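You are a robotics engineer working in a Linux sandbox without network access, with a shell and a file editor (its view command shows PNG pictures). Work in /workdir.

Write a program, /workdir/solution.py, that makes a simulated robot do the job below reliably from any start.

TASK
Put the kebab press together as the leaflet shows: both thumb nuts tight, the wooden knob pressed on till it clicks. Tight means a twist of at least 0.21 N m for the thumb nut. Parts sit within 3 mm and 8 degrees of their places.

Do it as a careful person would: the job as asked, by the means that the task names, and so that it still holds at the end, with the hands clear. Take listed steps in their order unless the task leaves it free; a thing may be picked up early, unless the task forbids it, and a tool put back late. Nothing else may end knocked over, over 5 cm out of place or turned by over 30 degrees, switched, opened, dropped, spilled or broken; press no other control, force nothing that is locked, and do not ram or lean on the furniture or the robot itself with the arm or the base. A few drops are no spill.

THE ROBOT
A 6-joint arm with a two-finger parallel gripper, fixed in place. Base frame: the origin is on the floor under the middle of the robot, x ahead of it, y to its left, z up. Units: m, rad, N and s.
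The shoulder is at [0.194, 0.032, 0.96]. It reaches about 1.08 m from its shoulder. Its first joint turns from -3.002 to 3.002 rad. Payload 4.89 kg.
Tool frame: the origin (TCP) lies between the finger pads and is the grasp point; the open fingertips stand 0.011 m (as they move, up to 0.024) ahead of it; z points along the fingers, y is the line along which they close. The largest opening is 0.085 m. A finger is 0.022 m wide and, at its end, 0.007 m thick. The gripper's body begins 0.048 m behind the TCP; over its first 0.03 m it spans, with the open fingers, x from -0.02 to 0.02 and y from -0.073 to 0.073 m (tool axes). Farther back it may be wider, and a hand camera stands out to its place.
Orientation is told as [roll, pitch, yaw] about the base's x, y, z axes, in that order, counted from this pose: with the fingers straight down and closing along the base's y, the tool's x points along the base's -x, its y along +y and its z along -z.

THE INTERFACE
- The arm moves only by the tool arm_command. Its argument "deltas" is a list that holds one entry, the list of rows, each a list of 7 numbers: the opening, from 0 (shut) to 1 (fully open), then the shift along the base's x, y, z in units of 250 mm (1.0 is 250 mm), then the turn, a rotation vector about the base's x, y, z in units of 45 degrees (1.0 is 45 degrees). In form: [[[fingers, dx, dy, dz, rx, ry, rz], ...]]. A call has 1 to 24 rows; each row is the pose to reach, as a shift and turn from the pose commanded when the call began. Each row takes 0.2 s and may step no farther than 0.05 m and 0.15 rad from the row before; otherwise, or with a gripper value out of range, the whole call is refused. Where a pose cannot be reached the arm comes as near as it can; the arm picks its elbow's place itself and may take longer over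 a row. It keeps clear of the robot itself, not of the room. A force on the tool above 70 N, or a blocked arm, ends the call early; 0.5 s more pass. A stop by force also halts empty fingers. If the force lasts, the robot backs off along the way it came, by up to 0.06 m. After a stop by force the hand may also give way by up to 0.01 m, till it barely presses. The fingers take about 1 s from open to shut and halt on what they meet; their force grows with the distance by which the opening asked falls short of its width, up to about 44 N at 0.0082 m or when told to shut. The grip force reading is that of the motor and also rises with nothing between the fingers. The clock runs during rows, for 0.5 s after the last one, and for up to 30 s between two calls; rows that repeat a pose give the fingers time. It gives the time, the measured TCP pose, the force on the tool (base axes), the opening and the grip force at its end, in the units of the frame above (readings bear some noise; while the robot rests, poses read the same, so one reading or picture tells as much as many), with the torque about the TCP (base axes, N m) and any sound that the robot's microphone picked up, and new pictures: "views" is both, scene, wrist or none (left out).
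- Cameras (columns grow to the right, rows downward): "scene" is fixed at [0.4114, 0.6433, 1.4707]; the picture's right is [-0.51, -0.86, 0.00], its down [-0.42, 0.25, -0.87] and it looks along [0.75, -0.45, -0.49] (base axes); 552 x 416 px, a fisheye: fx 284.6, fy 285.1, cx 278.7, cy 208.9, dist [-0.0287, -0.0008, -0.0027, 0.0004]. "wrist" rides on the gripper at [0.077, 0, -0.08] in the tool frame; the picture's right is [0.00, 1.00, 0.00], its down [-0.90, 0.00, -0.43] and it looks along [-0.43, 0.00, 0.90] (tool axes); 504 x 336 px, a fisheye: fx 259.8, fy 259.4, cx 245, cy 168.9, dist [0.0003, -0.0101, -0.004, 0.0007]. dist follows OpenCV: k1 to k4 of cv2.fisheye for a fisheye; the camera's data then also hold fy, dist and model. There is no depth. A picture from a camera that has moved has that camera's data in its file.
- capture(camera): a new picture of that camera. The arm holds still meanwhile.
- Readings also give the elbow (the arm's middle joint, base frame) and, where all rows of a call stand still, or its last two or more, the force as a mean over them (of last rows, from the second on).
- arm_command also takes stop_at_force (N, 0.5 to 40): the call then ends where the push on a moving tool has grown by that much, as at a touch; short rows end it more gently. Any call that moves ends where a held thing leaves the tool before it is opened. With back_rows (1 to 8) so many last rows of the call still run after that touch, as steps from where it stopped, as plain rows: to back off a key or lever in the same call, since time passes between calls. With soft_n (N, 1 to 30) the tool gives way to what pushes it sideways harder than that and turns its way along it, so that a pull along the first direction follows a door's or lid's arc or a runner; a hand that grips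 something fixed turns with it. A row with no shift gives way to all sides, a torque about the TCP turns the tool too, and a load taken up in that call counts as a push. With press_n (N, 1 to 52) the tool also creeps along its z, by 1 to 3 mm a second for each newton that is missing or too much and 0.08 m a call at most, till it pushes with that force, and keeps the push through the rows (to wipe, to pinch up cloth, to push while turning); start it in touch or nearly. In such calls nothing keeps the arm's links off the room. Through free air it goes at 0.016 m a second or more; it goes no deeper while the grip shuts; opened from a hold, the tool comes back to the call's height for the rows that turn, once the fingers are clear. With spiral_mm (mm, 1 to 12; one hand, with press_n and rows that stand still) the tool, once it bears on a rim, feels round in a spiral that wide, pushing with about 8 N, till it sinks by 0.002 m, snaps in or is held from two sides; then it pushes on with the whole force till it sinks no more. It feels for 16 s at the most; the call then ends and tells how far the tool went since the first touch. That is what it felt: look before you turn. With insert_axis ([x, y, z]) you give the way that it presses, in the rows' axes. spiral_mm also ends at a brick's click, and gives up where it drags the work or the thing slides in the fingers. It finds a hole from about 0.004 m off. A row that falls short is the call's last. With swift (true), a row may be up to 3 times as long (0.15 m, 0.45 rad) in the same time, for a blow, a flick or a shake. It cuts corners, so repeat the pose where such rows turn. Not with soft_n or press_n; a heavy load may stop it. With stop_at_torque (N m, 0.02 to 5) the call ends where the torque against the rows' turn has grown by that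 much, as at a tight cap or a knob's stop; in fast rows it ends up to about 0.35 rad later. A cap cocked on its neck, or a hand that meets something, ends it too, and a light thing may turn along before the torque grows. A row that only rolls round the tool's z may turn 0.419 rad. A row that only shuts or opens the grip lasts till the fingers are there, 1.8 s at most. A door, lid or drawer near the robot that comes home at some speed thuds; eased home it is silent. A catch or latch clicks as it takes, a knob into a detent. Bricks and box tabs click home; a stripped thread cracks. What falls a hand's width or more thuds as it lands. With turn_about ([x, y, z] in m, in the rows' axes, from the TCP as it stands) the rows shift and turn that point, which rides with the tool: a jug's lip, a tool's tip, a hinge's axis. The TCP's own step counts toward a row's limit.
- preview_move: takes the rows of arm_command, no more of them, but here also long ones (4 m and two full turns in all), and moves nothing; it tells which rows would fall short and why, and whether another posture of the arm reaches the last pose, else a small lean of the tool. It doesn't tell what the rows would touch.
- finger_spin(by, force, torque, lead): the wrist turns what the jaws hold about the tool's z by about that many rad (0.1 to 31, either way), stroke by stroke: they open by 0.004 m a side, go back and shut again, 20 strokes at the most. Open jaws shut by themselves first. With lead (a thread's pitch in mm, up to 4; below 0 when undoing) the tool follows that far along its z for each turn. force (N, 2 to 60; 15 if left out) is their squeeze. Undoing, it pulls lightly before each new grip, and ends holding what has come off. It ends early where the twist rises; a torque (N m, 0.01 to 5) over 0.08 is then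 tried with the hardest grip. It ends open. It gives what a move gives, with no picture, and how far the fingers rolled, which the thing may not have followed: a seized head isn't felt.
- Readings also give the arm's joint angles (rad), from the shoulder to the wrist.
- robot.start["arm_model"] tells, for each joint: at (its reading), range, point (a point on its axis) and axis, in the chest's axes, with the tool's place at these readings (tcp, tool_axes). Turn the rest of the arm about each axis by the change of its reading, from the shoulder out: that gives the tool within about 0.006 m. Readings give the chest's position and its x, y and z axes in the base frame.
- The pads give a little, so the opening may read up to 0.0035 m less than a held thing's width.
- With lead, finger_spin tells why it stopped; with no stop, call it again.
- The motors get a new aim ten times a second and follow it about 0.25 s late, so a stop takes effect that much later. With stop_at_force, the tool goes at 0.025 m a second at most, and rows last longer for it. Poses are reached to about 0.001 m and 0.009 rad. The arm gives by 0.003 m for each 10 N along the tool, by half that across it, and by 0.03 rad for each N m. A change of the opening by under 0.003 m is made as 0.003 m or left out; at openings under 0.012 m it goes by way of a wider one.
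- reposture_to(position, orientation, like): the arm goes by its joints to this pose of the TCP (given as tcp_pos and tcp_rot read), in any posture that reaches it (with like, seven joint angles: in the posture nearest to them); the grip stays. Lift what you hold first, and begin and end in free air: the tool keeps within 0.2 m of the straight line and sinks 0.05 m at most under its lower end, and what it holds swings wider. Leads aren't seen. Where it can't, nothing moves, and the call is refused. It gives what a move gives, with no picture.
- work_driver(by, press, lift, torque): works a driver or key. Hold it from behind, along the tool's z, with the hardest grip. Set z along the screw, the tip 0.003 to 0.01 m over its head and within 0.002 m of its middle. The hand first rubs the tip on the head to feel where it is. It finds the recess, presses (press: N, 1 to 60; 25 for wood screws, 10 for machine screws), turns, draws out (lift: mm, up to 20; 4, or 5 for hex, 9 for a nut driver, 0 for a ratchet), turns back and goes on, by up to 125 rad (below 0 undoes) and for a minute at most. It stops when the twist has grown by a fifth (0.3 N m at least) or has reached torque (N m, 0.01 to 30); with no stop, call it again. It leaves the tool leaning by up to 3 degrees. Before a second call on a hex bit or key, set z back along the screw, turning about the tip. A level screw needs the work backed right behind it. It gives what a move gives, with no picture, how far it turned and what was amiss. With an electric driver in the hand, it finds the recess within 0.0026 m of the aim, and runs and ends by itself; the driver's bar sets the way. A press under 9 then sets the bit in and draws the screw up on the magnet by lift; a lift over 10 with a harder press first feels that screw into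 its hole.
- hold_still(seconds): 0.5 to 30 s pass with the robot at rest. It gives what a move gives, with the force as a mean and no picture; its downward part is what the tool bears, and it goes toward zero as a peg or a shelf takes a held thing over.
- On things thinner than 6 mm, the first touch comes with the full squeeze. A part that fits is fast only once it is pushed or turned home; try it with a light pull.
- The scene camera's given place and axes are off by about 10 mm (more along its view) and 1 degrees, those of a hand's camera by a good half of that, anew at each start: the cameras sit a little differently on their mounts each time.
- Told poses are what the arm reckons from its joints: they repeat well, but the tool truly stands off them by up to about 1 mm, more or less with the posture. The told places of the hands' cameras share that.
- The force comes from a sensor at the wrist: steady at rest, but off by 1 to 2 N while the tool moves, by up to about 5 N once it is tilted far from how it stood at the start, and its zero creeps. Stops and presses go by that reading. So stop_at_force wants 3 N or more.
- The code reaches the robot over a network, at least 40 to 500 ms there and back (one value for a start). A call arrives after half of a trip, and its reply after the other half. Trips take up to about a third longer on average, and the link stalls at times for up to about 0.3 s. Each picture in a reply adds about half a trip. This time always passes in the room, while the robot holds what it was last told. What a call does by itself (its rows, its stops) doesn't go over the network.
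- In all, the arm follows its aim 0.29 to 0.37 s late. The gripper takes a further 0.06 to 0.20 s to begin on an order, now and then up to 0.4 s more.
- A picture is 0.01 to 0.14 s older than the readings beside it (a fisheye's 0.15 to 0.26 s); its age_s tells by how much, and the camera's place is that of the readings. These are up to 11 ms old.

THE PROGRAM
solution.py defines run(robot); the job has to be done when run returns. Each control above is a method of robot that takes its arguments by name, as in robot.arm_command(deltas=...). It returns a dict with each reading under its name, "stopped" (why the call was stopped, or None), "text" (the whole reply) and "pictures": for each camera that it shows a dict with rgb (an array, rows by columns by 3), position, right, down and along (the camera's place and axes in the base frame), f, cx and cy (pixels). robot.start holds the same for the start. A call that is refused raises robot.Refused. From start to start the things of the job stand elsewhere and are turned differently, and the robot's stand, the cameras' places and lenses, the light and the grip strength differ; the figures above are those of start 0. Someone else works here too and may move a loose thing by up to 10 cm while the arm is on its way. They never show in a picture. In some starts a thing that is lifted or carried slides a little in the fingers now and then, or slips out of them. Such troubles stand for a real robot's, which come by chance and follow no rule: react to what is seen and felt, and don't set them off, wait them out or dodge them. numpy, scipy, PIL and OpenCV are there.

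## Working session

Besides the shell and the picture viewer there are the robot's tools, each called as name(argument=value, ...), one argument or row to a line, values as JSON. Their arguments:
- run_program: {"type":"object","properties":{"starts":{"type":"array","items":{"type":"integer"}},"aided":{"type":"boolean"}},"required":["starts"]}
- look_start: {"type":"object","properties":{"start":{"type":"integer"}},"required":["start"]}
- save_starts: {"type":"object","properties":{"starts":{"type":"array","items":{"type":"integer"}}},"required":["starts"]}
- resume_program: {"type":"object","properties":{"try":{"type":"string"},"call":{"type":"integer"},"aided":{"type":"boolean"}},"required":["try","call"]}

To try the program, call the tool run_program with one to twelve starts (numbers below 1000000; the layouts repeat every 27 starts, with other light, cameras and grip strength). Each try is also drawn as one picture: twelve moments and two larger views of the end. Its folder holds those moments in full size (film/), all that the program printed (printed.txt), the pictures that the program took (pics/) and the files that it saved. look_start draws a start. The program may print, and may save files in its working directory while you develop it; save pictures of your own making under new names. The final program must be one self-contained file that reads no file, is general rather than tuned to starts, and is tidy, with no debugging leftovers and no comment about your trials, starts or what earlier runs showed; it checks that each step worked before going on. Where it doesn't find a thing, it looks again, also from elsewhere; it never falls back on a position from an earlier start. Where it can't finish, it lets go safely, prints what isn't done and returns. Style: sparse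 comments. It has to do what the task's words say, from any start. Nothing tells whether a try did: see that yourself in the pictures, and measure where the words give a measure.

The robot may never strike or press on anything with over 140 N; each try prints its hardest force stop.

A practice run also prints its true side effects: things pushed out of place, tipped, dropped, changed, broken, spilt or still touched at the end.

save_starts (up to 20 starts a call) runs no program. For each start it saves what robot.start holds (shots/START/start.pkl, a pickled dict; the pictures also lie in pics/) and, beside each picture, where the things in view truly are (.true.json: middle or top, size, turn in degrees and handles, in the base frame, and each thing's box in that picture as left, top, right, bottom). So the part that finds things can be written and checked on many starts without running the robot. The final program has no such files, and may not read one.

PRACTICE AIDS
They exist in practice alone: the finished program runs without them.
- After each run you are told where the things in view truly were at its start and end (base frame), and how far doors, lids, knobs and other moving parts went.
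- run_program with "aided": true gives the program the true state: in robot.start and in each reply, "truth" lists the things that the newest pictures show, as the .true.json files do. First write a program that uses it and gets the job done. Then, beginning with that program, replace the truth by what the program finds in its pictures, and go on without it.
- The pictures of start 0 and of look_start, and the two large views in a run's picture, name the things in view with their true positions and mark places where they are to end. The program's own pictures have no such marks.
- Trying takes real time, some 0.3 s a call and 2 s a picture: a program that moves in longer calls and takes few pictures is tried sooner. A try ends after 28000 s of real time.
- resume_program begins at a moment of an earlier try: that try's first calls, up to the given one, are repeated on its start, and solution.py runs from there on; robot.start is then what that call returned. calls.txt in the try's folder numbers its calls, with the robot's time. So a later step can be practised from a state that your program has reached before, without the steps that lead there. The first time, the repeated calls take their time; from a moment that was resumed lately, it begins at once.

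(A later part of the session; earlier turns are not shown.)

```bash
cd /workdir; python3 -c "
import json,pickle
for s in range(14,27):
    d=pickle.load(open(f'shots/{s}/start.pkl','rb'))
    print('== start',s,d['tcp_pos'],d['pictures']['scene']['position'])
    seen=set()
    for c in ['scene','wrist']:
        for t in json.load(open(f'shots/{s}/pics/000_{c}.true.json'))['things']:
            k=(t['name'],tuple(t['centre']))
            if k in seen: continue
            seen.add(k)
            if t['name'] in ('white nozzle holder','white plate rest','red crossbar'): continue
            print('  ',t['name'].split()[-1],*t['centre'],int(t['yaw']),t['tilt'] or '', end=';')
    print()
"
```

```text
== start 14 [0.2994, -0.4477, 1.0384] [0.3902 0.492  1.3097]
   stand 0.355 -0.569 0.849 -134 ;   dish 0.183 -0.483 0.764 -142 ;   spacer 0.483 -0.198 0.781 91 ;   spacer 0.484 -0.562 0.781 141 ;   yoke 0.585 -0.429 0.772 -134 ;   nozzle 0.15 -0.594 0.78 -134 ;   barrel 0.338 -0.783 0.789 -124 ;   piston 0.27 -0.733 0.814 172 ;   collar 0.391 -0.332 0.76 29 ;   nut 0.124 -0.725 0.76 72 ;   nut 0.268 -0.841 0.76 -160 ;   knob 0.014 -0.831 0.77 -48 ;   board 0.333 -0.548 0.746 -134 ;
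== start 15 [0.2849, -0.463, 1.0966] [0.4123 0.6445 1.4716]
   stand 0.798 -0.217 0.849 13 ;   dish 0.613 -0.2 0.764 -90 ;   spacer 0.932 -0.052 0.752 88 90;   spacer 0.666 -0.06 0.781 -150 ;   yoke 0.825 0.06 0.772 -90 ;   nozzle 0.625 -0.36 0.78 -90 ;   barrel 0.881 -0.509 0.789 -93 ;   piston 0.703 -0.489 0.814 32 ;   collar 0.833 -0.06 0.76 -178 ;   nut 0.599 -0.453 0.76 93 ;   nut 0.689 -0.373 0.76 -142 ;   knob 0.687 -0.579 0.77 -68 ;
== start 16 [0.6066, -0.22, 1.0043] [ 0.4103 -0.6392  1.3159]
   stand 0.785 -0.353 0.849 72 ;   dish 0.623 -0.215 0.764 122 ;   spacer 0.895 0.002 0.781 -59 ;   spacer 0.809 -0.121 0.781 -179 ;   yoke 0.99 -0.184 0.772 -135 ;   nozzle 0.551 -0.337 0.78 -135 ;   barrel 0.629 -0.47 0.789 -47 ;   piston 0.585 -0.574 0.814 44 ;   collar 0.871 0.075 0.76 -55 ;   nut 0.493 -0.462 0.76 -103 ;   nut 0.537 -0.497 0.76 -122 ;   knob 0.466 -0.363 0.77 -90 ;   board 0.735 -0.296 0.746 -135 ;
== start 17 [0.3152, -0.4919, 1.0384] [ 0.4102 -0.6404  1.3126]
   stand 0.868 -0.274 0.849 131 ;   dish 0.692 -0.136 0.764 78 ;   spacer 0.814 -0.09 0.781 7 ;   spacer 0.933 0.023 0.781 47 ;   yoke 1.05 -0.117 0.772 -135 ;   nozzle 0.612 -0.272 0.78 -135 ;   barrel 0.77 -0.482 0.789 -89 ;   piston 0.605 -0.535 0.814 129 ;   nut 0.586 -0.349 0.76 -107 ;   nut 0.663 -0.568 0.76 -15 ;   knob 0.41 -0.385 0.77 -116 ;
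== start 18 [0.4411, -0.2649, 1.0423] [0.2149 0.4893 1.4686]
   stand 0.752 -0.143 0.849 -90 ;   dish 0.594 -0.133 0.764 -50 ;   spacer 0.862 -0.082 0.781 -122 ;   spacer 0.653 0.006 0.781 2 ;   yoke 0.82 0.118 0.772 -90 ;   nozzle 0.624 -0.304 0.78 -90 ;   barrel 0.881 -0.203 0.789 5 ;   piston 0.877 -0.293 0.814 109 ;   collar 0.571 0.195 0.76 146 ;   nut 0.736 -0.412 0.76 157 ;   nut 0.885 -0.411 0.76 89 ;   knob 0.814 -0.515 0.77 37 ;   board 0.722 -0.143 0.746 -90 ;
== start 19 [0.537, 0.1536, 1.0726] [ 0.2239 -0.6405  1.3071]
   stand 0.805 -0.3 0.849 -90 ;   dish 0.648 -0.336 0.764 -180 ;   spacer 0.628 0.013 0.781 10 ;   spacer 0.694 -0.047 0.781 -139 ;   yoke 0.875 -0.04 0.772 -90 ;   nozzle 0.675 -0.46 0.78 -90 ;   barrel 0.743 -0.633 0.789 176 ;   piston 0.836 -0.528 0.814 81 ;   collar 0.621 0.06 0.76 169 ;   nut 0.761 -0.434 0.76 178 ;   nut 0.733 -0.551 0.76 -149 ;   knob 0.618 -0.618 0.77 11 ;
== start 20 [0.5609, 0.0101, 1.0152] [ 0.2312 -0.647   1.4686]
   stand 0.756 0.337 0.849 56 ;   dish 0.599 0.149 0.764 -17 ;   spacer 0.477 0.377 0.781 -48 ;   spacer 0.56 0.316 0.781 -174 ;   yoke 0.569 0.525 0.772 -45 ;   nozzle 0.724 0.087 0.78 -45 ;   barrel 0.938 0.243 0.789 141 ;   piston 0.937 0.065 0.814 166 ;   collar 0.355 0.373 0.76 -127 ;   nut 0.778 0.168 0.76 97 ;   nut 0.833 0.01 0.76 8 ;   knob 0.994 -0.055 0.76 66 64;   board 0.682 0.271 0.746 -45 ;
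== start 21 [0.5525, 0.0927, 1.1012] [ 0.0556 -0.6499  1.3042]
   stand 0.693 -0.269 0.849 -24 ;   dish 0.484 -0.272 0.764 -135 ;   spacer 0.792 0.033 0.781 178 ;   spacer 0.521 -0.018 0.781 168 ;   yoke 0.726 -0.011 0.772 -88 ;   nozzle 0.54 -0.437 0.78 -88 ;   barrel 0.777 -0.44 0.789 -118 ;   piston 0.745 -0.54 0.814 -92 ;   collar 0.466 -0.048 0.76 -109 ;   nut 0.616 -0.513 0.76 -85 ;   nut 0.627 -0.576 0.76 13 ;   knob 0.485 -0.632 0.77 35 ;
== start 22 [0.5167, 0.2171, 1.0203] [ 0.4092 -0.6387  1.314 ]
   stand 0.763 -0.207 0.849 -92 ;   dish 0.621 -0.203 0.764 -92 ;   spacer 0.577 0.162 0.781 -27 ;   spacer 0.68 0.104 0.781 142 ;   yoke 0.84 0.051 0.772 -92 ;   nozzle 0.628 -0.364 0.78 -92 ;   barrel 0.883 -0.314 0.789 -167 ;   piston 0.801 -0.54 0.814 -16 ;   collar 0.608 -0.009 0.76 90 ;   nut 0.717 -0.515 0.76 -62 ;   nut 0.804 -0.408 0.76 -176 ;   knob 0.557 -0.585 0.77 -108 ;
== start 23 [0.5552, -0.0773, 1.0923] [0.3927 0.6411 1.4672]
   stand 0.705 -0.15 0.849 -90 ;   dish 0.563 -0.15 0.764 -90 ;   spacer 0.772 -0.012 0.781 147 ;   spacer 0.841 -0.013 0.781 -111 ;   yoke 0.775 0.11 0.772 -90 ;   nozzle 0.575 -0.31 0.78 -90 ;   barrel 0.842 -0.441 0.789 102 ;   piston 0.832 -0.342 0.814 141 ;   collar 0.496 0.1 0.756 100 36;   nut 0.637 -0.354 0.76 -95 ;   nut 0.576 -0.411 0.76 91 ;   knob 0.548 -0.543 0.77 -10 ;   board 0.675 -0.15 0.746 -90 ;
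== start 24 [0.5511, 0.1659, 1.0569] [ 0.4074 -0.6473  1.3042]
   stand 0.753 -0.26 0.849 -91 ;   dish 0.611 -0.257 0.764 -91 ;   spacer 0.666 0.023 0.781 4 ;   spacer 0.643 -0.097 0.781 -128 ;   yoke 0.828 -0.002 0.772 -91 ;   nozzle 0.62 -0.418 0.78 -91 ;   barrel 0.75 -0.418 0.789 35 ;   piston 0.795 -0.596 0.814 126 ;   collar 0.548 -0.063 0.756 28 34;   nut 0.791 -0.491 0.76 -173 ;   nut 0.859 -0.421 0.76 -64 ;   knob 0.579 -0.612 0.77 91 ;
== start 25 [0.3926, -0.3279, 1.0031] [0.3944 0.4936 1.4657]
   stand 0.767 -0.293 0.849 -58 ;   dish 0.535 -0.349 0.764 30 ;   spacer 0.507 -0.175 0.781 -13 ;   spacer 0.625 0.053 0.781 -70 ;   yoke 0.775 -0.04 0.772 -90 ;   nozzle 0.575 -0.46 0.78 -90 ;   barrel 0.689 -0.481 0.789 -3 ;   piston 0.789 -0.484 0.814 157 ;   collar 0.607 -0.241 0.76 6 ;   nut 0.575 -0.55 0.76 -90 ;   nut 0.6 -0.609 0.76 -157 ;   knob 0.7 -0.661 0.77 86 ;   board 0.675 -0.3 0.746 -90 ;
== start 26 [0.5996, -0.1088, 1.0268] [ 0.2228 -0.4855  1.3146]
   stand 0.805 -0.15 0.849 -90 ;   dish 0.651 -0.181 0.764 -144 ;   spacer 0.987 0.061 0.753 93 90;   spacer 0.709 0.063 0.781 167 ;   yoke 0.875 0.11 0.772 -90 ;   nozzle 0.675 -0.31 0.78 -90 ;   barrel 0.793 -0.342 0.789 20 ;   piston 0.94 -0.203 0.814 -150 ;   collar 0.676 0.126 0.76 127 ;   nut 0.881 -0.394 0.76 -90 ;   nut 0.769 -0.436 0.76 172 ;   knob 1.012 -0.417 0.758 116 180;   board 0.775 -0.15 0.746 -90 ;
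```

```bash
cd /workdir; cat > solution.py <<'EOF'
import numpy as np
def run(robot):
    print(robot.start['text'])
    print([k for k in dir(robot) if not k.startswith('_')])
    import inspect
    for k in dir(robot):
        if not k.startswith('_'):
            try: print(k, inspect.signature(getattr(robot,k)))
            except Exception as e: print(k, e)
    # look at the leaflet
    for pos,rot in [([0.62,-0.25,1.10],[0,0,0]),([0.70,-0.30,1.05],[0,0,3.14]),([0.70,-0.30,1.05],[0,-0.6,3.14]),([0.70,-0.30,1.05],[0,0.6,3.14]),([0.70,-0.2,1.05],[0,-1.2,0])]:
        try:
            r=robot.reposture_to(position=pos,orientation=rot)
            print(r['text'])
            r=robot.capture(camera='wrist')
            print(r['text'], r.keys())
        except robot.Refused as e:
            print('refused',e)
EOF
```

```text
(no output)
```

run_program(
  starts=[0],
  aided=true,
)

```text
start 0: the program ran to its end; ended at 17 s after 10 calls; force stops 0; side effects: none; picture: runs/004_start0/film.png
truly, at the start (base frame, m): press stand middle [0.753, -0.302, 0.849], turned -90.0 degrees; steel dish middle [0.611, -0.302, 0.764], turned -90.0 degrees; black spacer middle [0.634, -0.131, 0.781], turned 136.0 degrees; black spacer middle [0.585, -0.136, 0.781], turned 95.0 degrees; wide yoke middle [0.822, -0.041, 0.772], turned -90.0 degrees; brass nozzle middle [0.623, -0.462, 0.78], turned -90.0 degrees; steel barrel middle [0.717, -0.473, 0.789], turned -156.0 degrees; white piston middle [0.843, -0.559, 0.814], turned 100.0 degrees; red crossbar middle [0.727, -0.042, 0.773], turned -90.0 degrees; green collar middle [0.741, -0.169, 0.76], turned -160.0 degrees; thumb nut middle [0.877, -0.363, 0.76], turned 124.0 degrees; thumb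 nut middle [0.886, -0.479, 0.76], turned 50.0 degrees; wooden knob middle [0.573, -0.595, 0.77], turned 101.0 degrees; white nozzle holder middle [0.623, -0.462, 0.765], turned -90.0 degrees
truly, at the end (base frame, m): press stand middle [0.753, -0.302, 0.849], turned -90.0 degrees; steel dish middle [0.611, -0.302, 0.764], turned -90.0 degrees; black spacer middle [0.634, -0.131, 0.781], turned 136.0 degrees; black spacer middle [0.585, -0.136, 0.781], turned 95.0 degrees; wide yoke middle [0.822, -0.041, 0.772], turned -90.0 degrees; brass nozzle middle [0.623, -0.462, 0.78], turned -90.0 degrees; steel barrel middle [0.717, -0.473, 0.789], turned -156.0 degrees; white piston middle [0.843, -0.559, 0.814], turned 100.0 degrees; red crossbar middle [0.727, -0.042, 0.773], turned -90.0 degrees; green collar middle [0.741, -0.169, 0.76], turned -160.0 degrees; thumb nut middle [0.877, -0.363, 0.76], turned 124.0 degrees; thumb nut middle [0.886, -0.479, 0.76], turned 50.0 degrees; wooden knob middle [0.573, -0.595, 0.77], turned 101.0 degrees; blue prep board middle [0.723, -0.302, 0.746], turned -90.0 degrees; white plate rest middle [0.777, -0.041, 0.759], turned -90.0 degrees; white nozzle holder middle [0.623, -0.462, 0.765], turned -90.0 degrees
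axis': [[0.0, 0.0, 1.0], [0.9732, 0.2298, 0.0], [0.0, 0.0, 0.0], [0.9732, 0.2298, 0.0], [-0.9732, -0.2298, 0.0], [-0.2298, 0.9732, -0.0031], [0.0003, -0.0031, -1.0]], 'slides': [False, False, False, False, False, False, False], 'tcp': [0.3154, -0.499, 0.0851], 'tool_axes': [[-1.0, -0.0008, -0.0003], [-0.0008, 1.0, -0.0031], [0.0003, -0.0031, -1.0]]}} is not a callable object
clock: 2.5
tcp_pos: [0.6193, -0.2505, 1.1001]
tcp_rot: [-0.002, -0.002, 0.002]
force: [0.0, 0.2, 0.2]
moment: [-0.05, 0.01, 0.0]
width: 0.0852
grasp_force: 0.0
joint angles: [-0.642, 0.253, 0.0, 1.393, 1.649, 1.571, -0.642]
elbow: [0.1491, -0.0581, 1.3711]
chest position: [0.0001, -0.0, 0.96]
chest axes: [[1.0, 0.0, 0.0], [0.0, 1.0, 0.0], [0.0, 0.0, 1.0]]
taken dict_keys(['stopped', 'text', 'taken', 'truth', 'pictures'])
clock: 7.8
tcp_pos: [0.7002, -0.2998, 1.0503]
tcp_rot: [0.002, 0.0, 3.14]
force: [-0.4, -0.3, 0.4]
moment: [0.04, -0.07, 0.01]
width: 0.0852
grasp_force: 0.1
joint angles: [-0.628, 0.501, 0.0, 1.173, 1.674, 1.573, 2.515]
elbow: [0.2289, -0.114, 1.3331]
chest position: [0.0001, -0.0, 0.96]
chest axes: [[1.0, 0.0, 0.0], [0.0, 1.0, 0.0], [0.0, 0.0, 1.0]]
taken dict_keys(['stopped', 'text', 'taken', 'truth', 'pictures'])
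clock: 9.8
tcp_pos: [0.7003, -0.3001, 1.0505]
tcp_rot: [0.002, -0.597, -3.14]
force: [0.1, 1.2, -0.4]
moment: [-0.16, 0.04, 0.11]
width: 0.0852
grasp_force: 0.1
joint angles: [-0.531, 1.014, 0.0, 0.255, 0.738, 1.861, 2.69]
elbow: [0.375, -0.1761, 1.1839]
chest position: [0.0002, -0.0, 0.96]
chest axes: [[1.0, 0.0001, 0.0], [-0.0001, 1.0, 0.0], [0.0, 0.0, 1.0]]
taken dict_keys(['stopped', 'text', 'taken', 'truth', 'pictures'])
clock: 12.7
tcp_pos: [0.7002, -0.3, 1.0504]
tcp_rot: [0.003, 0.599, -3.138]
force: [1.3, -0.5, 0.6]
moment: [0.08, 0.2, 0.05]
width: 0.0852
grasp_force: 0.1
joint angles: [-0.768, 0.295, 0.0, 1.698, 2.45, 1.171, 2.466]
elbow: [0.1541, -0.081, 1.3667]
chest position: [0.0001, 0.0001, 0.96]
chest axes: [[1.0, 0.0, 0.0], [0.0, 1.0, 0.0], [0.0, 0.0, 1.0]]
taken dict_keys(['stopped', 'text', 'taken', 'truth', 'pictures'])
clock: 16.7
tcp_pos: [0.6998, -0.1997, 1.0505]
tcp_rot: [-0.007, -1.201, 0.007]
force: [2.0, 0.1, 0.0]
moment: [0.02, 0.08, -0.02]
width: 0.0852
grasp_force: 0.1
joint angles: [-0.745, 0.363, 0.0, 2.112, 3.56, 0.887, -0.325]
elbow: [0.176, -0.0971, 1.3571]
chest position: [0.0001, -0.0, 0.96]
chest axes: [[1.0, 0.0, 0.0], [0.0, 1.0, 0.0], [0.0, 0.0, 1.0]]
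taken dict_keys(['stopped', 'text', 'taken', 'truth', 'pictures'])
```

```bash
cd /workdir; ls runs/004_start0 runs/004_start0/*/; head -c 2500 runs/004_start0/printed.txt; cat runs/004_start0/calls.txt
```

```text
runs/004_start0:
calls.txt
film
film.png
pics
printed.txt
solution.py

runs/004_start0/film/:
00_0s.png
01_0s.png
02_8s.png
03_8s.png
04_8s.png
05_8s.png
06_17s.png
07_17s.png
08_17s.png
09_17s.png
10_17s.png
11_17s.png

runs/004_start0/pics/:
000_scene.json
000_scene.png
000_wrist.json
000_wrist.png
002_wrist.json
002_wrist.png
005_wrist.json
005_wrist.png
007_wrist.json
007_wrist.png
009_wrist.json
009_wrist.png
012_wrist.json
012_wrist.png
clock: 0.0
tcp_pos: [0.3157, -0.4988, 1.0452]
tcp_rot: [-0.004, 0.0, 0.002]
force: [0.0, 0.0, 0.0]
moment: [0.0, 0.0, 0.0]
width: 0.0852
grasp_force: 0.1
joint angles: [-1.339, 0.148, 0.0, 1.663, 1.815, 1.571, -1.34]
elbow: [0.081, -0.06, 1.3798]
chest position: [0.0001, -0.0, 0.96]
chest axes: [[1.0, 0.0004, 0.0], [-0.0004, 1.0, 0.0], [0.0, 0.0, 1.0]]
['Refused', 'start']
Refused no signature found for builtin type <class '__main__.Refused'>
start {'stopped': None, 'text': 'clock: 0.0\ntcp_pos: [0.3157, -0.4988, 1.0452]\ntcp_rot: [-0.004, 0.0, 0.002]\nforce: [0.0, 0.0, 0.0]\nmoment: [0.0, 0.0, 0.0]\nwidth: 0.0852\ngrasp_force: 0.1\njoint angles: [-1.339, 0.148, 0.0, 1.663, 1.815, 1.571, -1.34]\nelbow: [0.081, -0.06, 1.3798]\nchest position: [0.0001, -0.0, 0.96]\nchest axes: [[1.0, 0.0004, 0.0], [-0.0004, 1.0, 0.0], [0.0, 0.0, 1.0]]', 'clock': 0.0, 'tcp_pos': [0.3157, -0.4988, 1.0452], 'tcp_rot': [-0.004, 0.0, 0.002], 'force': [0.0, 0.0, 0.0], 'moment': [0.0, 0.0, 0.0], 'width': 0.0852, 'grasp_force': 0.1, 'joint angles': [-1.339, 0.148, 0.0, 1.663, 1.815, 1.571, -1.34], 'elbow': [0.081, -0.06, 1.3798], 'chest position':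 [0.0001, -0.0, 0.96], 'chest axes': [[1.0, 0.0004, 0.0], [-0.0004, 1.0, 0.0], [0.0, 0.0, 1.0]], 'truth': [{'name': 'press stand', 'centre': [0.753, -0.302, 0.849], 'size': [0.2, 0.124, 0.194], 'yaw': -90.0, 'tilt': 0, 'foot_top_z': [0.752, 0.946]}, {'name': 'steel dish', 'centre': [0.611, -0.302, 0.764], 'size': [0.092, 0.09, 0.023], 'yaw': -90.0, 'tilt': 0, 'foot_top_z': [0.752, 0.775]}, {'name': 'black spacer', 'centre': [0.634, -0.131, 0.781], 'size': [0.025, 0.025, 0.058], 'yaw': 136.0, 'tilt': 0, 'foot_top_z': [0.752, 0.81]}, {'name': 'black spacer', 'centre': [0.585, -0.136, 0.781], 'size': [0.025, 0.025, 0.058], 'yaw': 95.0, 'tilt': 0, 'foot_top_z': [0.752, 0.81]}, {'name': 'wide yoke', 'centre': [0.822, -0.041, 0.772], 'size': [0.18, 0.058, 0.012], 'yaw': -90.0, 'tilt': 0, 'foot_top_z': [0.766, 0.778]}, {'name': 'brass nozzle', 'centre': [0.623, -0.462, 0.78], 'size': [0.05, 0.05, 0.04], 'yaw': -90.0, 'tilt': 0, 'foot_top_z': [0.76, 0.8]}, {'name': 'steel barrel', 'centre': [0.717, -0.473, 0.789], 'size': [0.058, 0.058, 0.075], 'yaw': -156.0, 'tilt': 0, 'foot_top_z': [0.752, 0.827]}, {'name': 'white piston', 'centre': [0.843, -0.559, 0.814], 'size': [0.05, 0.05, 0.125], 'yaw': 100.0, 'tilt': 0, 'foot_top_z': [0.752, 0.877]}, {'name': 'red crossbar', 'centre': [0.727, -0.042, 0.773], 'size': [0.18, 0.034, 0.014], 'yaw': -90.0, 'tilt1 2.5 s reposture_to
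2 2.6 s capture
3 7.8 s reposture_to
4 7.9 s capture
5 9.8 s reposture_to
6 9.9 s capture
7 12.7 s reposture_to
8 12.7 s capture
9 16.7 s reposture_to
10 16.8 s capture
```

View /workdir/runs/004_start0/film.png

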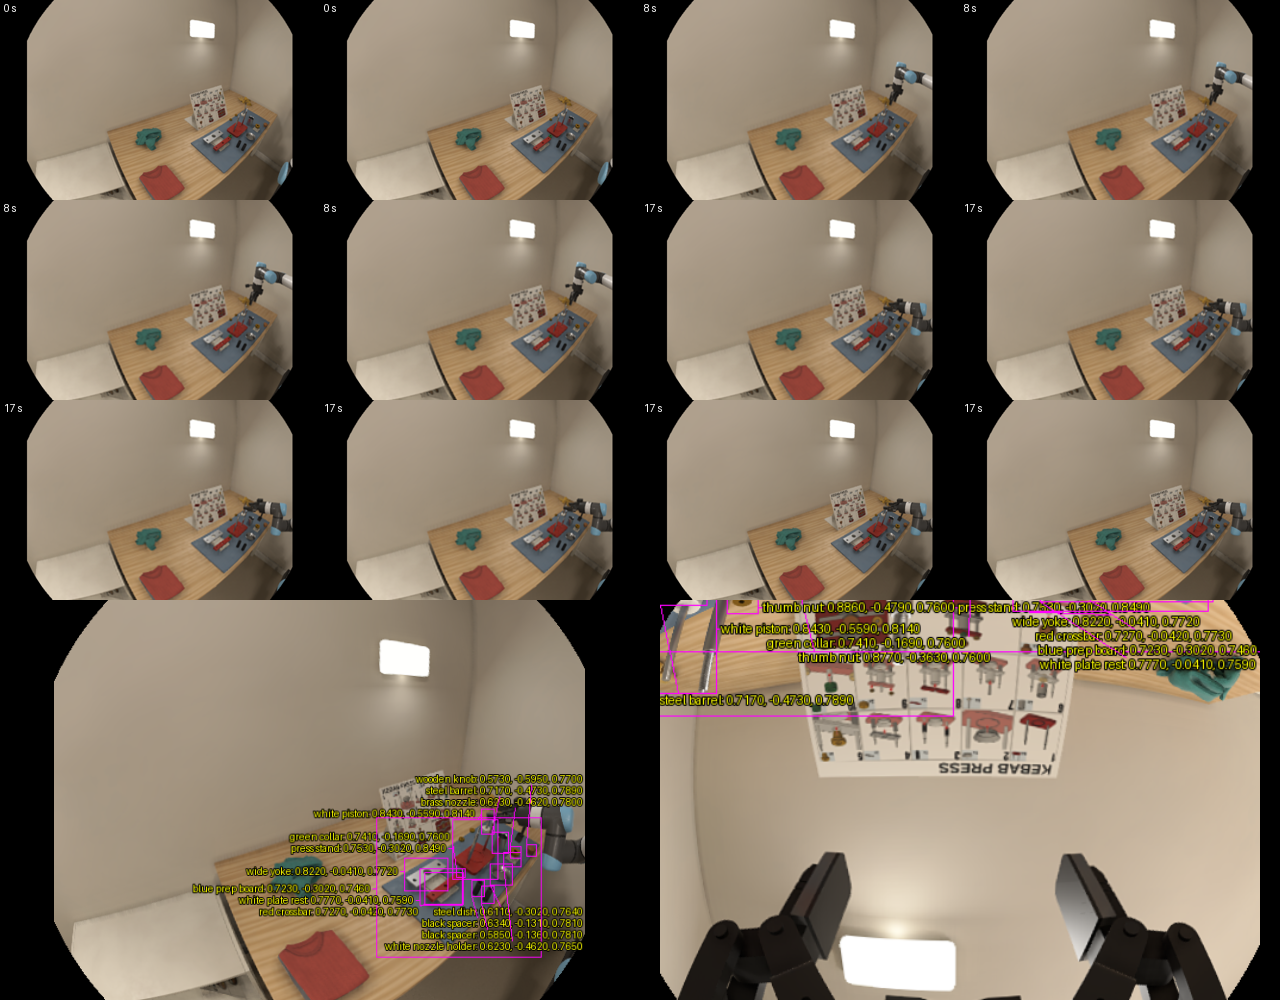

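```bash
cd /workdir; mkdir -p tmp; cat > tmp/mont.py <<'EOF'
import sys,cv2,numpy as np
# usage: mont.py out scale cols files...
out=sys.argv[1]; sc=float(sys.argv[2]); cols=int(sys.argv[3]); fs=sys.argv[4:]
ims=[]
for f in fs:
    im=cv2.imread(f); im=cv2.resize(im,None,fx=sc,fy=sc,interpolation=cv2.INTER_CUBIC if sc>1 else cv2.INTER_AREA)
    cv2.putText(im,'/'.join(f.split('/')[-3:]),(3,12),cv2.FONT_HERSHEY_SIMPLEX,0.4,(0,255,255),1)
    ims.append(im)
h=max(i.shape[0] for i in ims); w=max(i.shape[1] for i in ims)
rows=(len(ims)+cols-1)//cols
M=np.zeros((rows*h,cols*w,3),np.uint8)
for k,i in enumerate(ims): M[k//cols*h:k//cols*h+i.shape[0],k%cols*w:k%cols*w+i.shape[1]]=i
cv2.imwrite(out,M)
EOF
python3 tmp/mont.py tmp/m.png 1.5 2 runs/004_start0/pics/00[2579]_wrist.png
```

```text
(no output)
```

View /workdir/tmp/m.png

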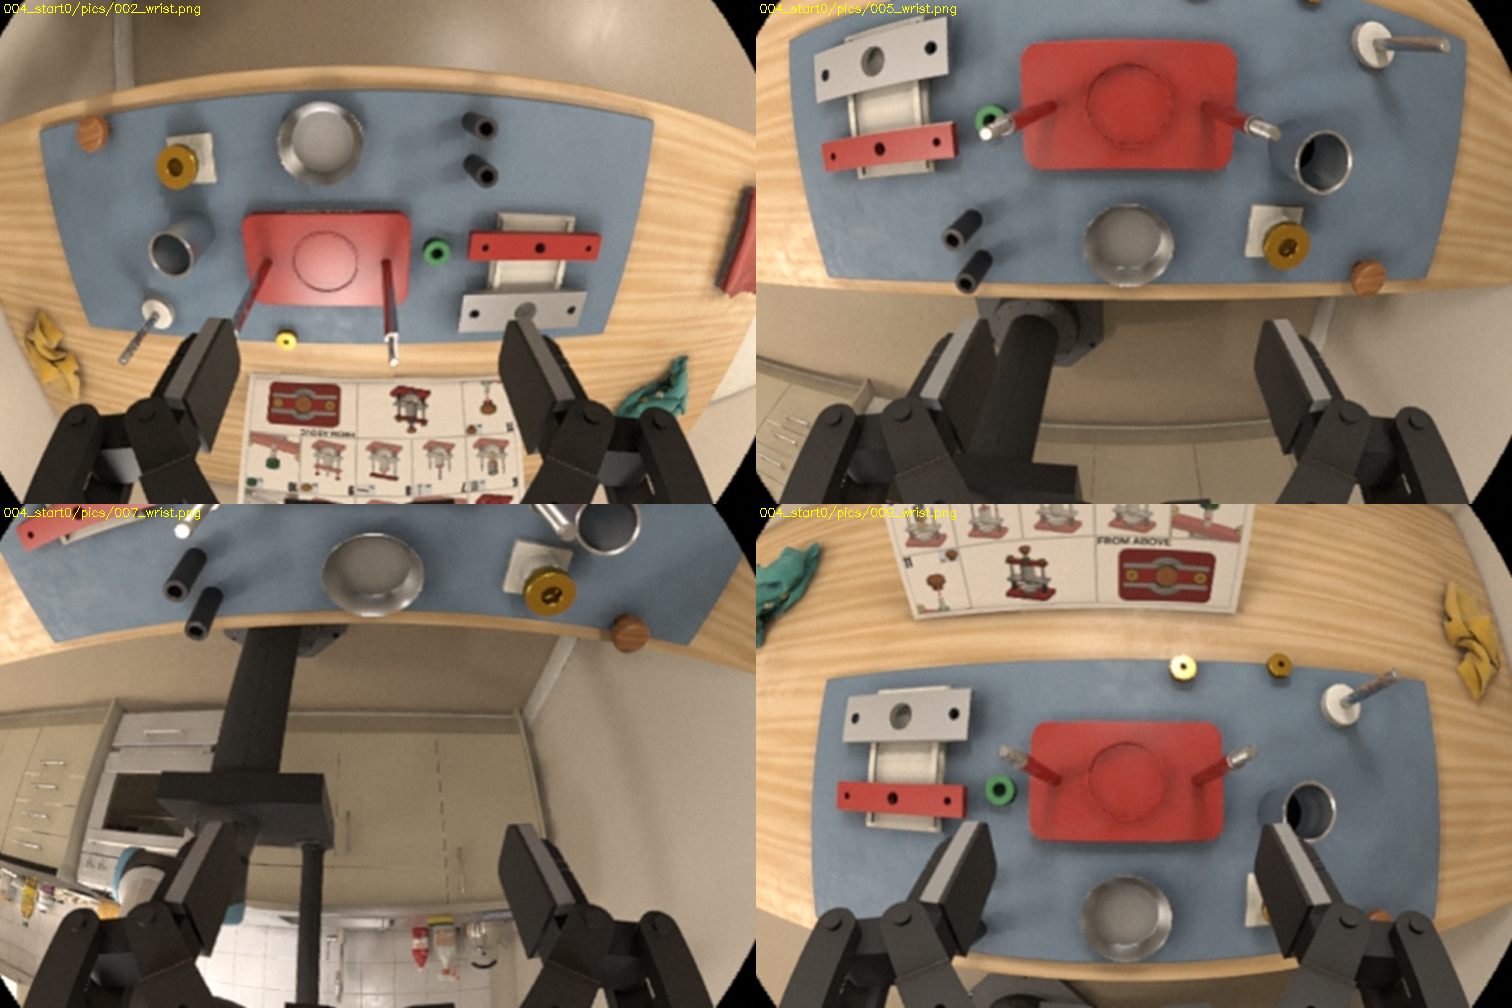

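```bash
cd /workdir; cat > solution.py <<'EOF'
import numpy as np
from scipy.spatial.transform import Rotation as Rot
R0=np.diag([-1.,1,-1])
def run(robot):
    robot.reposture_to(position=[0.70,-0.2,1.10],orientation=[0,-0.7,0])
    def look(cam,pitch):
        R=Rot.from_euler('xyz',[0,pitch,0]).as_matrix()@R0
        p=np.array(cam)-R@np.array([0.077,0,-0.08])
        try:
            r=robot.reposture_to(position=list(p),orientation=[0,pitch,0])
            robot.hold_still(seconds=0.5)
            r=robot.capture(camera='wrist')
        except robot.Refused as e:
            print('refused',e)
    look([0.72,-0.2,1.02],-0.7)
    for z,x in [(1.04,0.84),(0.95,0.81)]:
        for y in [-0.1,-0.17,-0.24,-0.31]:
            if z<1 and y<-0.2: 
                look([x,y,z+0.05],-0.5)
            else: look([x,y,z],-0.75)
EOF
```

```text
(no output)
```

run_program(
  starts=[0],
)

```text
start 0: the program ran to its end; ended at 24 s after 28 calls; force stops 0; side effects: none; picture: runs/005_start0/film.png
truly, at the start (base frame, m): press stand middle [0.753, -0.302, 0.849], turned -90.0 degrees; steel dish middle [0.611, -0.302, 0.764], turned -90.0 degrees; black spacer middle [0.634, -0.131, 0.781], turned 136.0 degrees; black spacer middle [0.585, -0.136, 0.781], turned 95.0 degrees; wide yoke middle [0.822, -0.041, 0.772], turned -90.0 degrees; brass nozzle middle [0.623, -0.462, 0.78], turned -90.0 degrees; steel barrel middle [0.717, -0.473, 0.789], turned -156.0 degrees; white piston middle [0.843, -0.559, 0.814], turned 100.0 degrees; red crossbar middle [0.727, -0.042, 0.773], turned -90.0 degrees; green collar middle [0.741, -0.169, 0.76], turned -160.0 degrees; thumb nut middle [0.877, -0.363, 0.76], turned 124.0 degrees; thumb nut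 middle [0.886, -0.479, 0.76], turned 50.0 degrees; wooden knob middle [0.573, -0.595, 0.77], turned 101.0 degrees; white nozzle holder middle [0.623, -0.462, 0.765], turned -90.0 degrees
truly, at the end (base frame, m): press stand middle [0.753, -0.302, 0.849], turned -90.0 degrees; steel dish middle [0.611, -0.302, 0.764], turned -90.0 degrees; black spacer middle [0.634, -0.131, 0.781], turned 136.0 degrees; black spacer middle [0.585, -0.136, 0.781], turned 95.0 degrees; wide yoke middle [0.822, -0.041, 0.772], turned -90.0 degrees; brass nozzle middle [0.623, -0.462, 0.78], turned -90.0 degrees; steel barrel middle [0.717, -0.473, 0.789], turned -156.0 degrees; white piston middle [0.843, -0.559, 0.814], turned 100.0 degrees; red crossbar middle [0.727, -0.042, 0.773], turned -90.0 degrees; green collar middle [0.741, -0.169, 0.76], turned -160.0 degrees; thumb nut middle [0.877, -0.363, 0.76], turned 124.0 degrees; thumb nut middle [0.886, -0.479, 0.76], turned 50.0 degrees; wooden knob middle [0.573, -0.595, 0.77], turned 101.0 degrees; leaflet middle [1.061, -0.227, 0.873], turned -91.0 degrees; blue prep board middle [0.723, -0.302, 0.746], turned -90.0 degrees; white plate rest middle [0.777, -0.041, 0.759], turned -90.0 degrees
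```

```bash
cd /workdir; ls runs/005_start0/pics/*wrist.png; python3 - <<'EOF'
import cv2,glob,numpy as np
fs=sorted(glob.glob('runs/005_start0/pics/*wrist.png'))[1:]
ims=[cv2.rotate(cv2.imread(f),cv2.ROTATE_180) for f in fs]
M=np.vstack([np.hstack(ims[i:i+3]) for i in (0,3,6)])
cv2.imwrite('tmp/m.png',M)
EOF
```

```text
runs/005_start0/pics/000_wrist.png
runs/005_start0/pics/004_wrist.png
runs/005_start0/pics/008_wrist.png
runs/005_start0/pics/011_wrist.png
runs/005_start0/pics/015_wrist.png
runs/005_start0/pics/018_wrist.png
runs/005_start0/pics/022_wrist.png
runs/005_start0/pics/025_wrist.png
runs/005_start0/pics/028_wrist.png
runs/005_start0/pics/032_wrist.png
```

View /workdir/tmp/m.png

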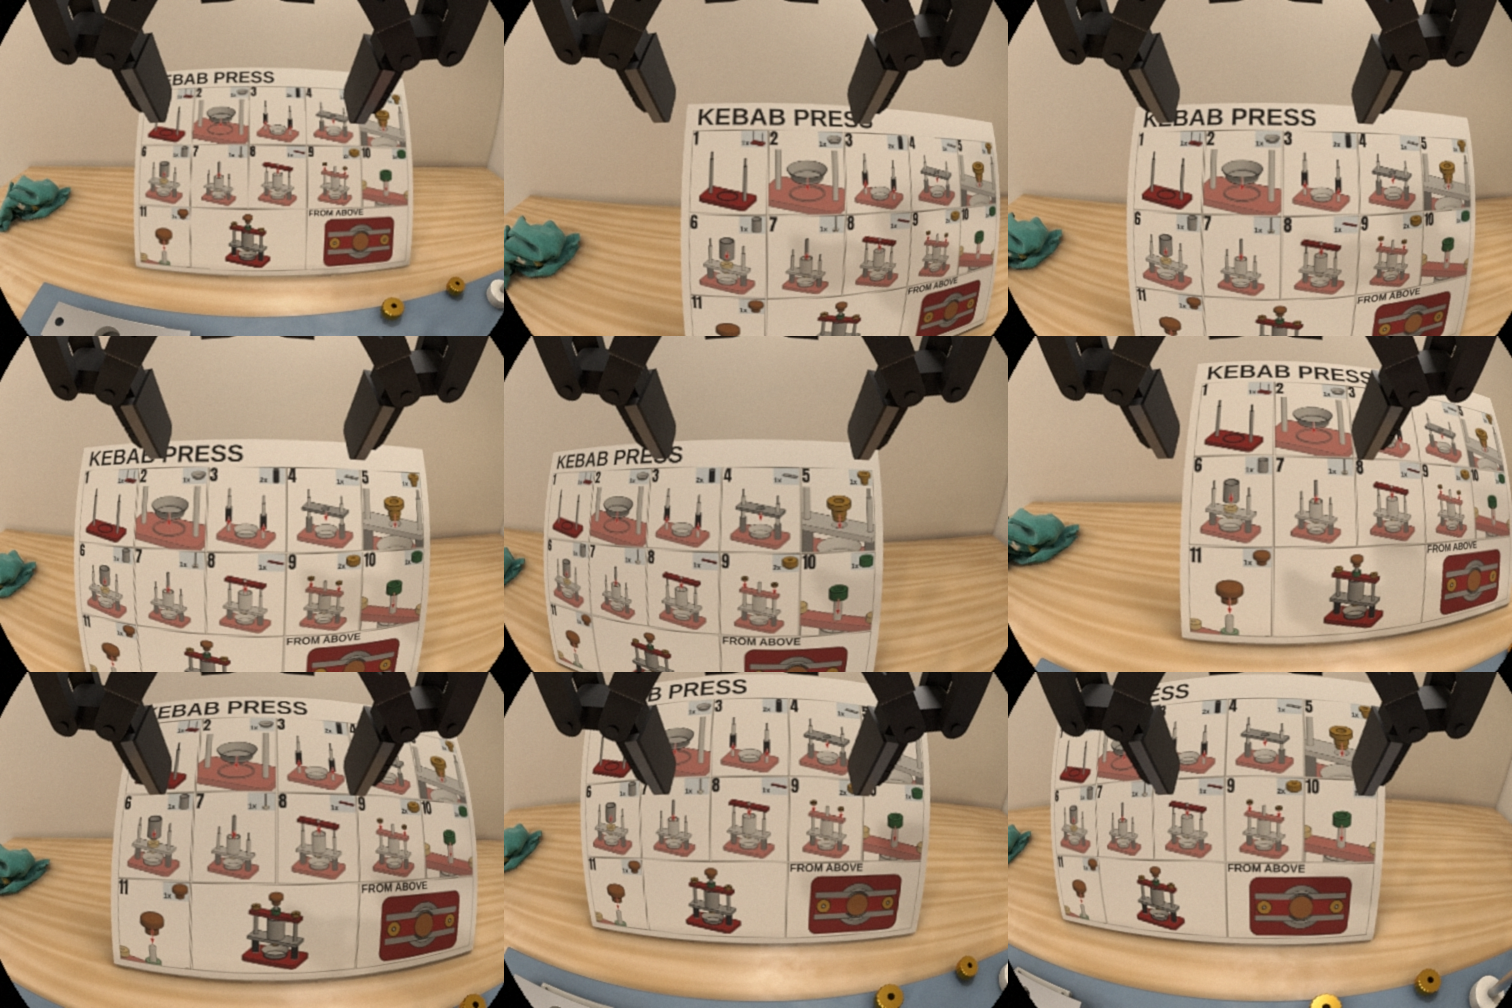

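```bash
cd /workdir; cat > solution.py <<'EOF'
import numpy as np
from scipy.spatial.transform import Rotation as Rot
R0=np.diag([-1.,1,-1])
def run(robot):
    robot.reposture_to(position=[0.70,-0.2,1.10],orientation=[0,-0.7,0])
    def look(cam,pitch):
        R=Rot.from_euler('xyz',[0,pitch,0]).as_matrix()@R0
        p=np.array(cam)-R@np.array([0.077,0,-0.08])
        try:
            r=robot.reposture_to(position=list(p),orientation=[0,pitch,0])
            robot.hold_still(seconds=0.5)
            r=robot.capture(camera='wrist')
        except robot.Refused as e:
            print('refused',e)
    look([0.82,-0.1,1.02],-0.7)
    for y in [-0.11,-0.19,-0.27,-0.35]:
        look([0.925,y,1.0],-0.7)
    for y in [-0.35,-0.27,-0.19,-0.11]:
        look([0.895,y,0.92],-0.6) if y>-0.2 else look([0.905,y,0.96],-0.45)
EOF
```

```text
(no output)
```

run_program(
  starts=[0],
)

```text
start 0: the program ran to its end; ended at 21 s after 26 calls; force stops 0; side effects: none; picture: runs/006_start0/film.png
truly, at the start (base frame, m): press stand middle [0.753, -0.302, 0.849], turned -90.0 degrees; steel dish middle [0.611, -0.302, 0.764], turned -90.0 degrees; black spacer middle [0.634, -0.131, 0.781], turned 136.0 degrees; black spacer middle [0.585, -0.136, 0.781], turned 95.0 degrees; wide yoke middle [0.822, -0.041, 0.772], turned -90.0 degrees; brass nozzle middle [0.623, -0.462, 0.78], turned -90.0 degrees; steel barrel middle [0.717, -0.473, 0.789], turned -156.0 degrees; white piston middle [0.843, -0.559, 0.814], turned 100.0 degrees; red crossbar middle [0.727, -0.042, 0.773], turned -90.0 degrees; green collar middle [0.741, -0.169, 0.76], turned -160.0 degrees; thumb nut middle [0.877, -0.363, 0.76], turned 124.0 degrees; thumb nut middle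 [0.886, -0.479, 0.76], turned 50.0 degrees; wooden knob middle [0.573, -0.595, 0.77], turned 101.0 degrees; white nozzle holder middle [0.623, -0.462, 0.765], turned -90.0 degrees
truly, at the end (base frame, m): press stand middle [0.753, -0.302, 0.849], turned -90.0 degrees; steel dish middle [0.611, -0.302, 0.764], turned -90.0 degrees; black spacer middle [0.634, -0.131, 0.781], turned 136.0 degrees; black spacer middle [0.585, -0.136, 0.781], turned 95.0 degrees; wide yoke middle [0.822, -0.041, 0.772], turned -90.0 degrees; brass nozzle middle [0.623, -0.462, 0.78], turned -90.0 degrees; steel barrel middle [0.717, -0.473, 0.789], turned -156.0 degrees; white piston middle [0.843, -0.559, 0.814], turned 100.0 degrees; red crossbar middle [0.727, -0.042, 0.773], turned -90.0 degrees; green collar middle [0.741, -0.169, 0.76], turned -160.0 degrees; leaflet middle [1.061, -0.227, 0.873], turned -91.0 degrees; white plate rest middle [0.777, -0.041, 0.759], turned -90.0 degrees; blue prep board middle [0.723, -0.302, 0.746], turned -90.0 degrees
refused it found no way there; nothing moved
```

```bash
cd /workdir; python3 - <<'EOF'
import cv2,glob,numpy as np
fs=sorted(glob.glob('runs/006_start0/pics/*wrist.png'))[2:]
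print(len(fs))
ims=[cv2.resize(cv2.rotate(cv2.imread(f),cv2.ROTATE_180)[70:,40:460],None,fx=2,fy=2,interpolation=cv2.INTER_CUBIC) for f in fs]
ims+= [ims[0]*0]*(8-len(ims))
cv2.imwrite('tmp/m.png',np.vstack([np.hstack(ims[i:i+2]) for i in (0,2)]))
cv2.imwrite('tmp/m2.png',np.vstack([np.hstack(ims[i:i+2]) for i in (4,6)]))
EOF
```

```text
7
```

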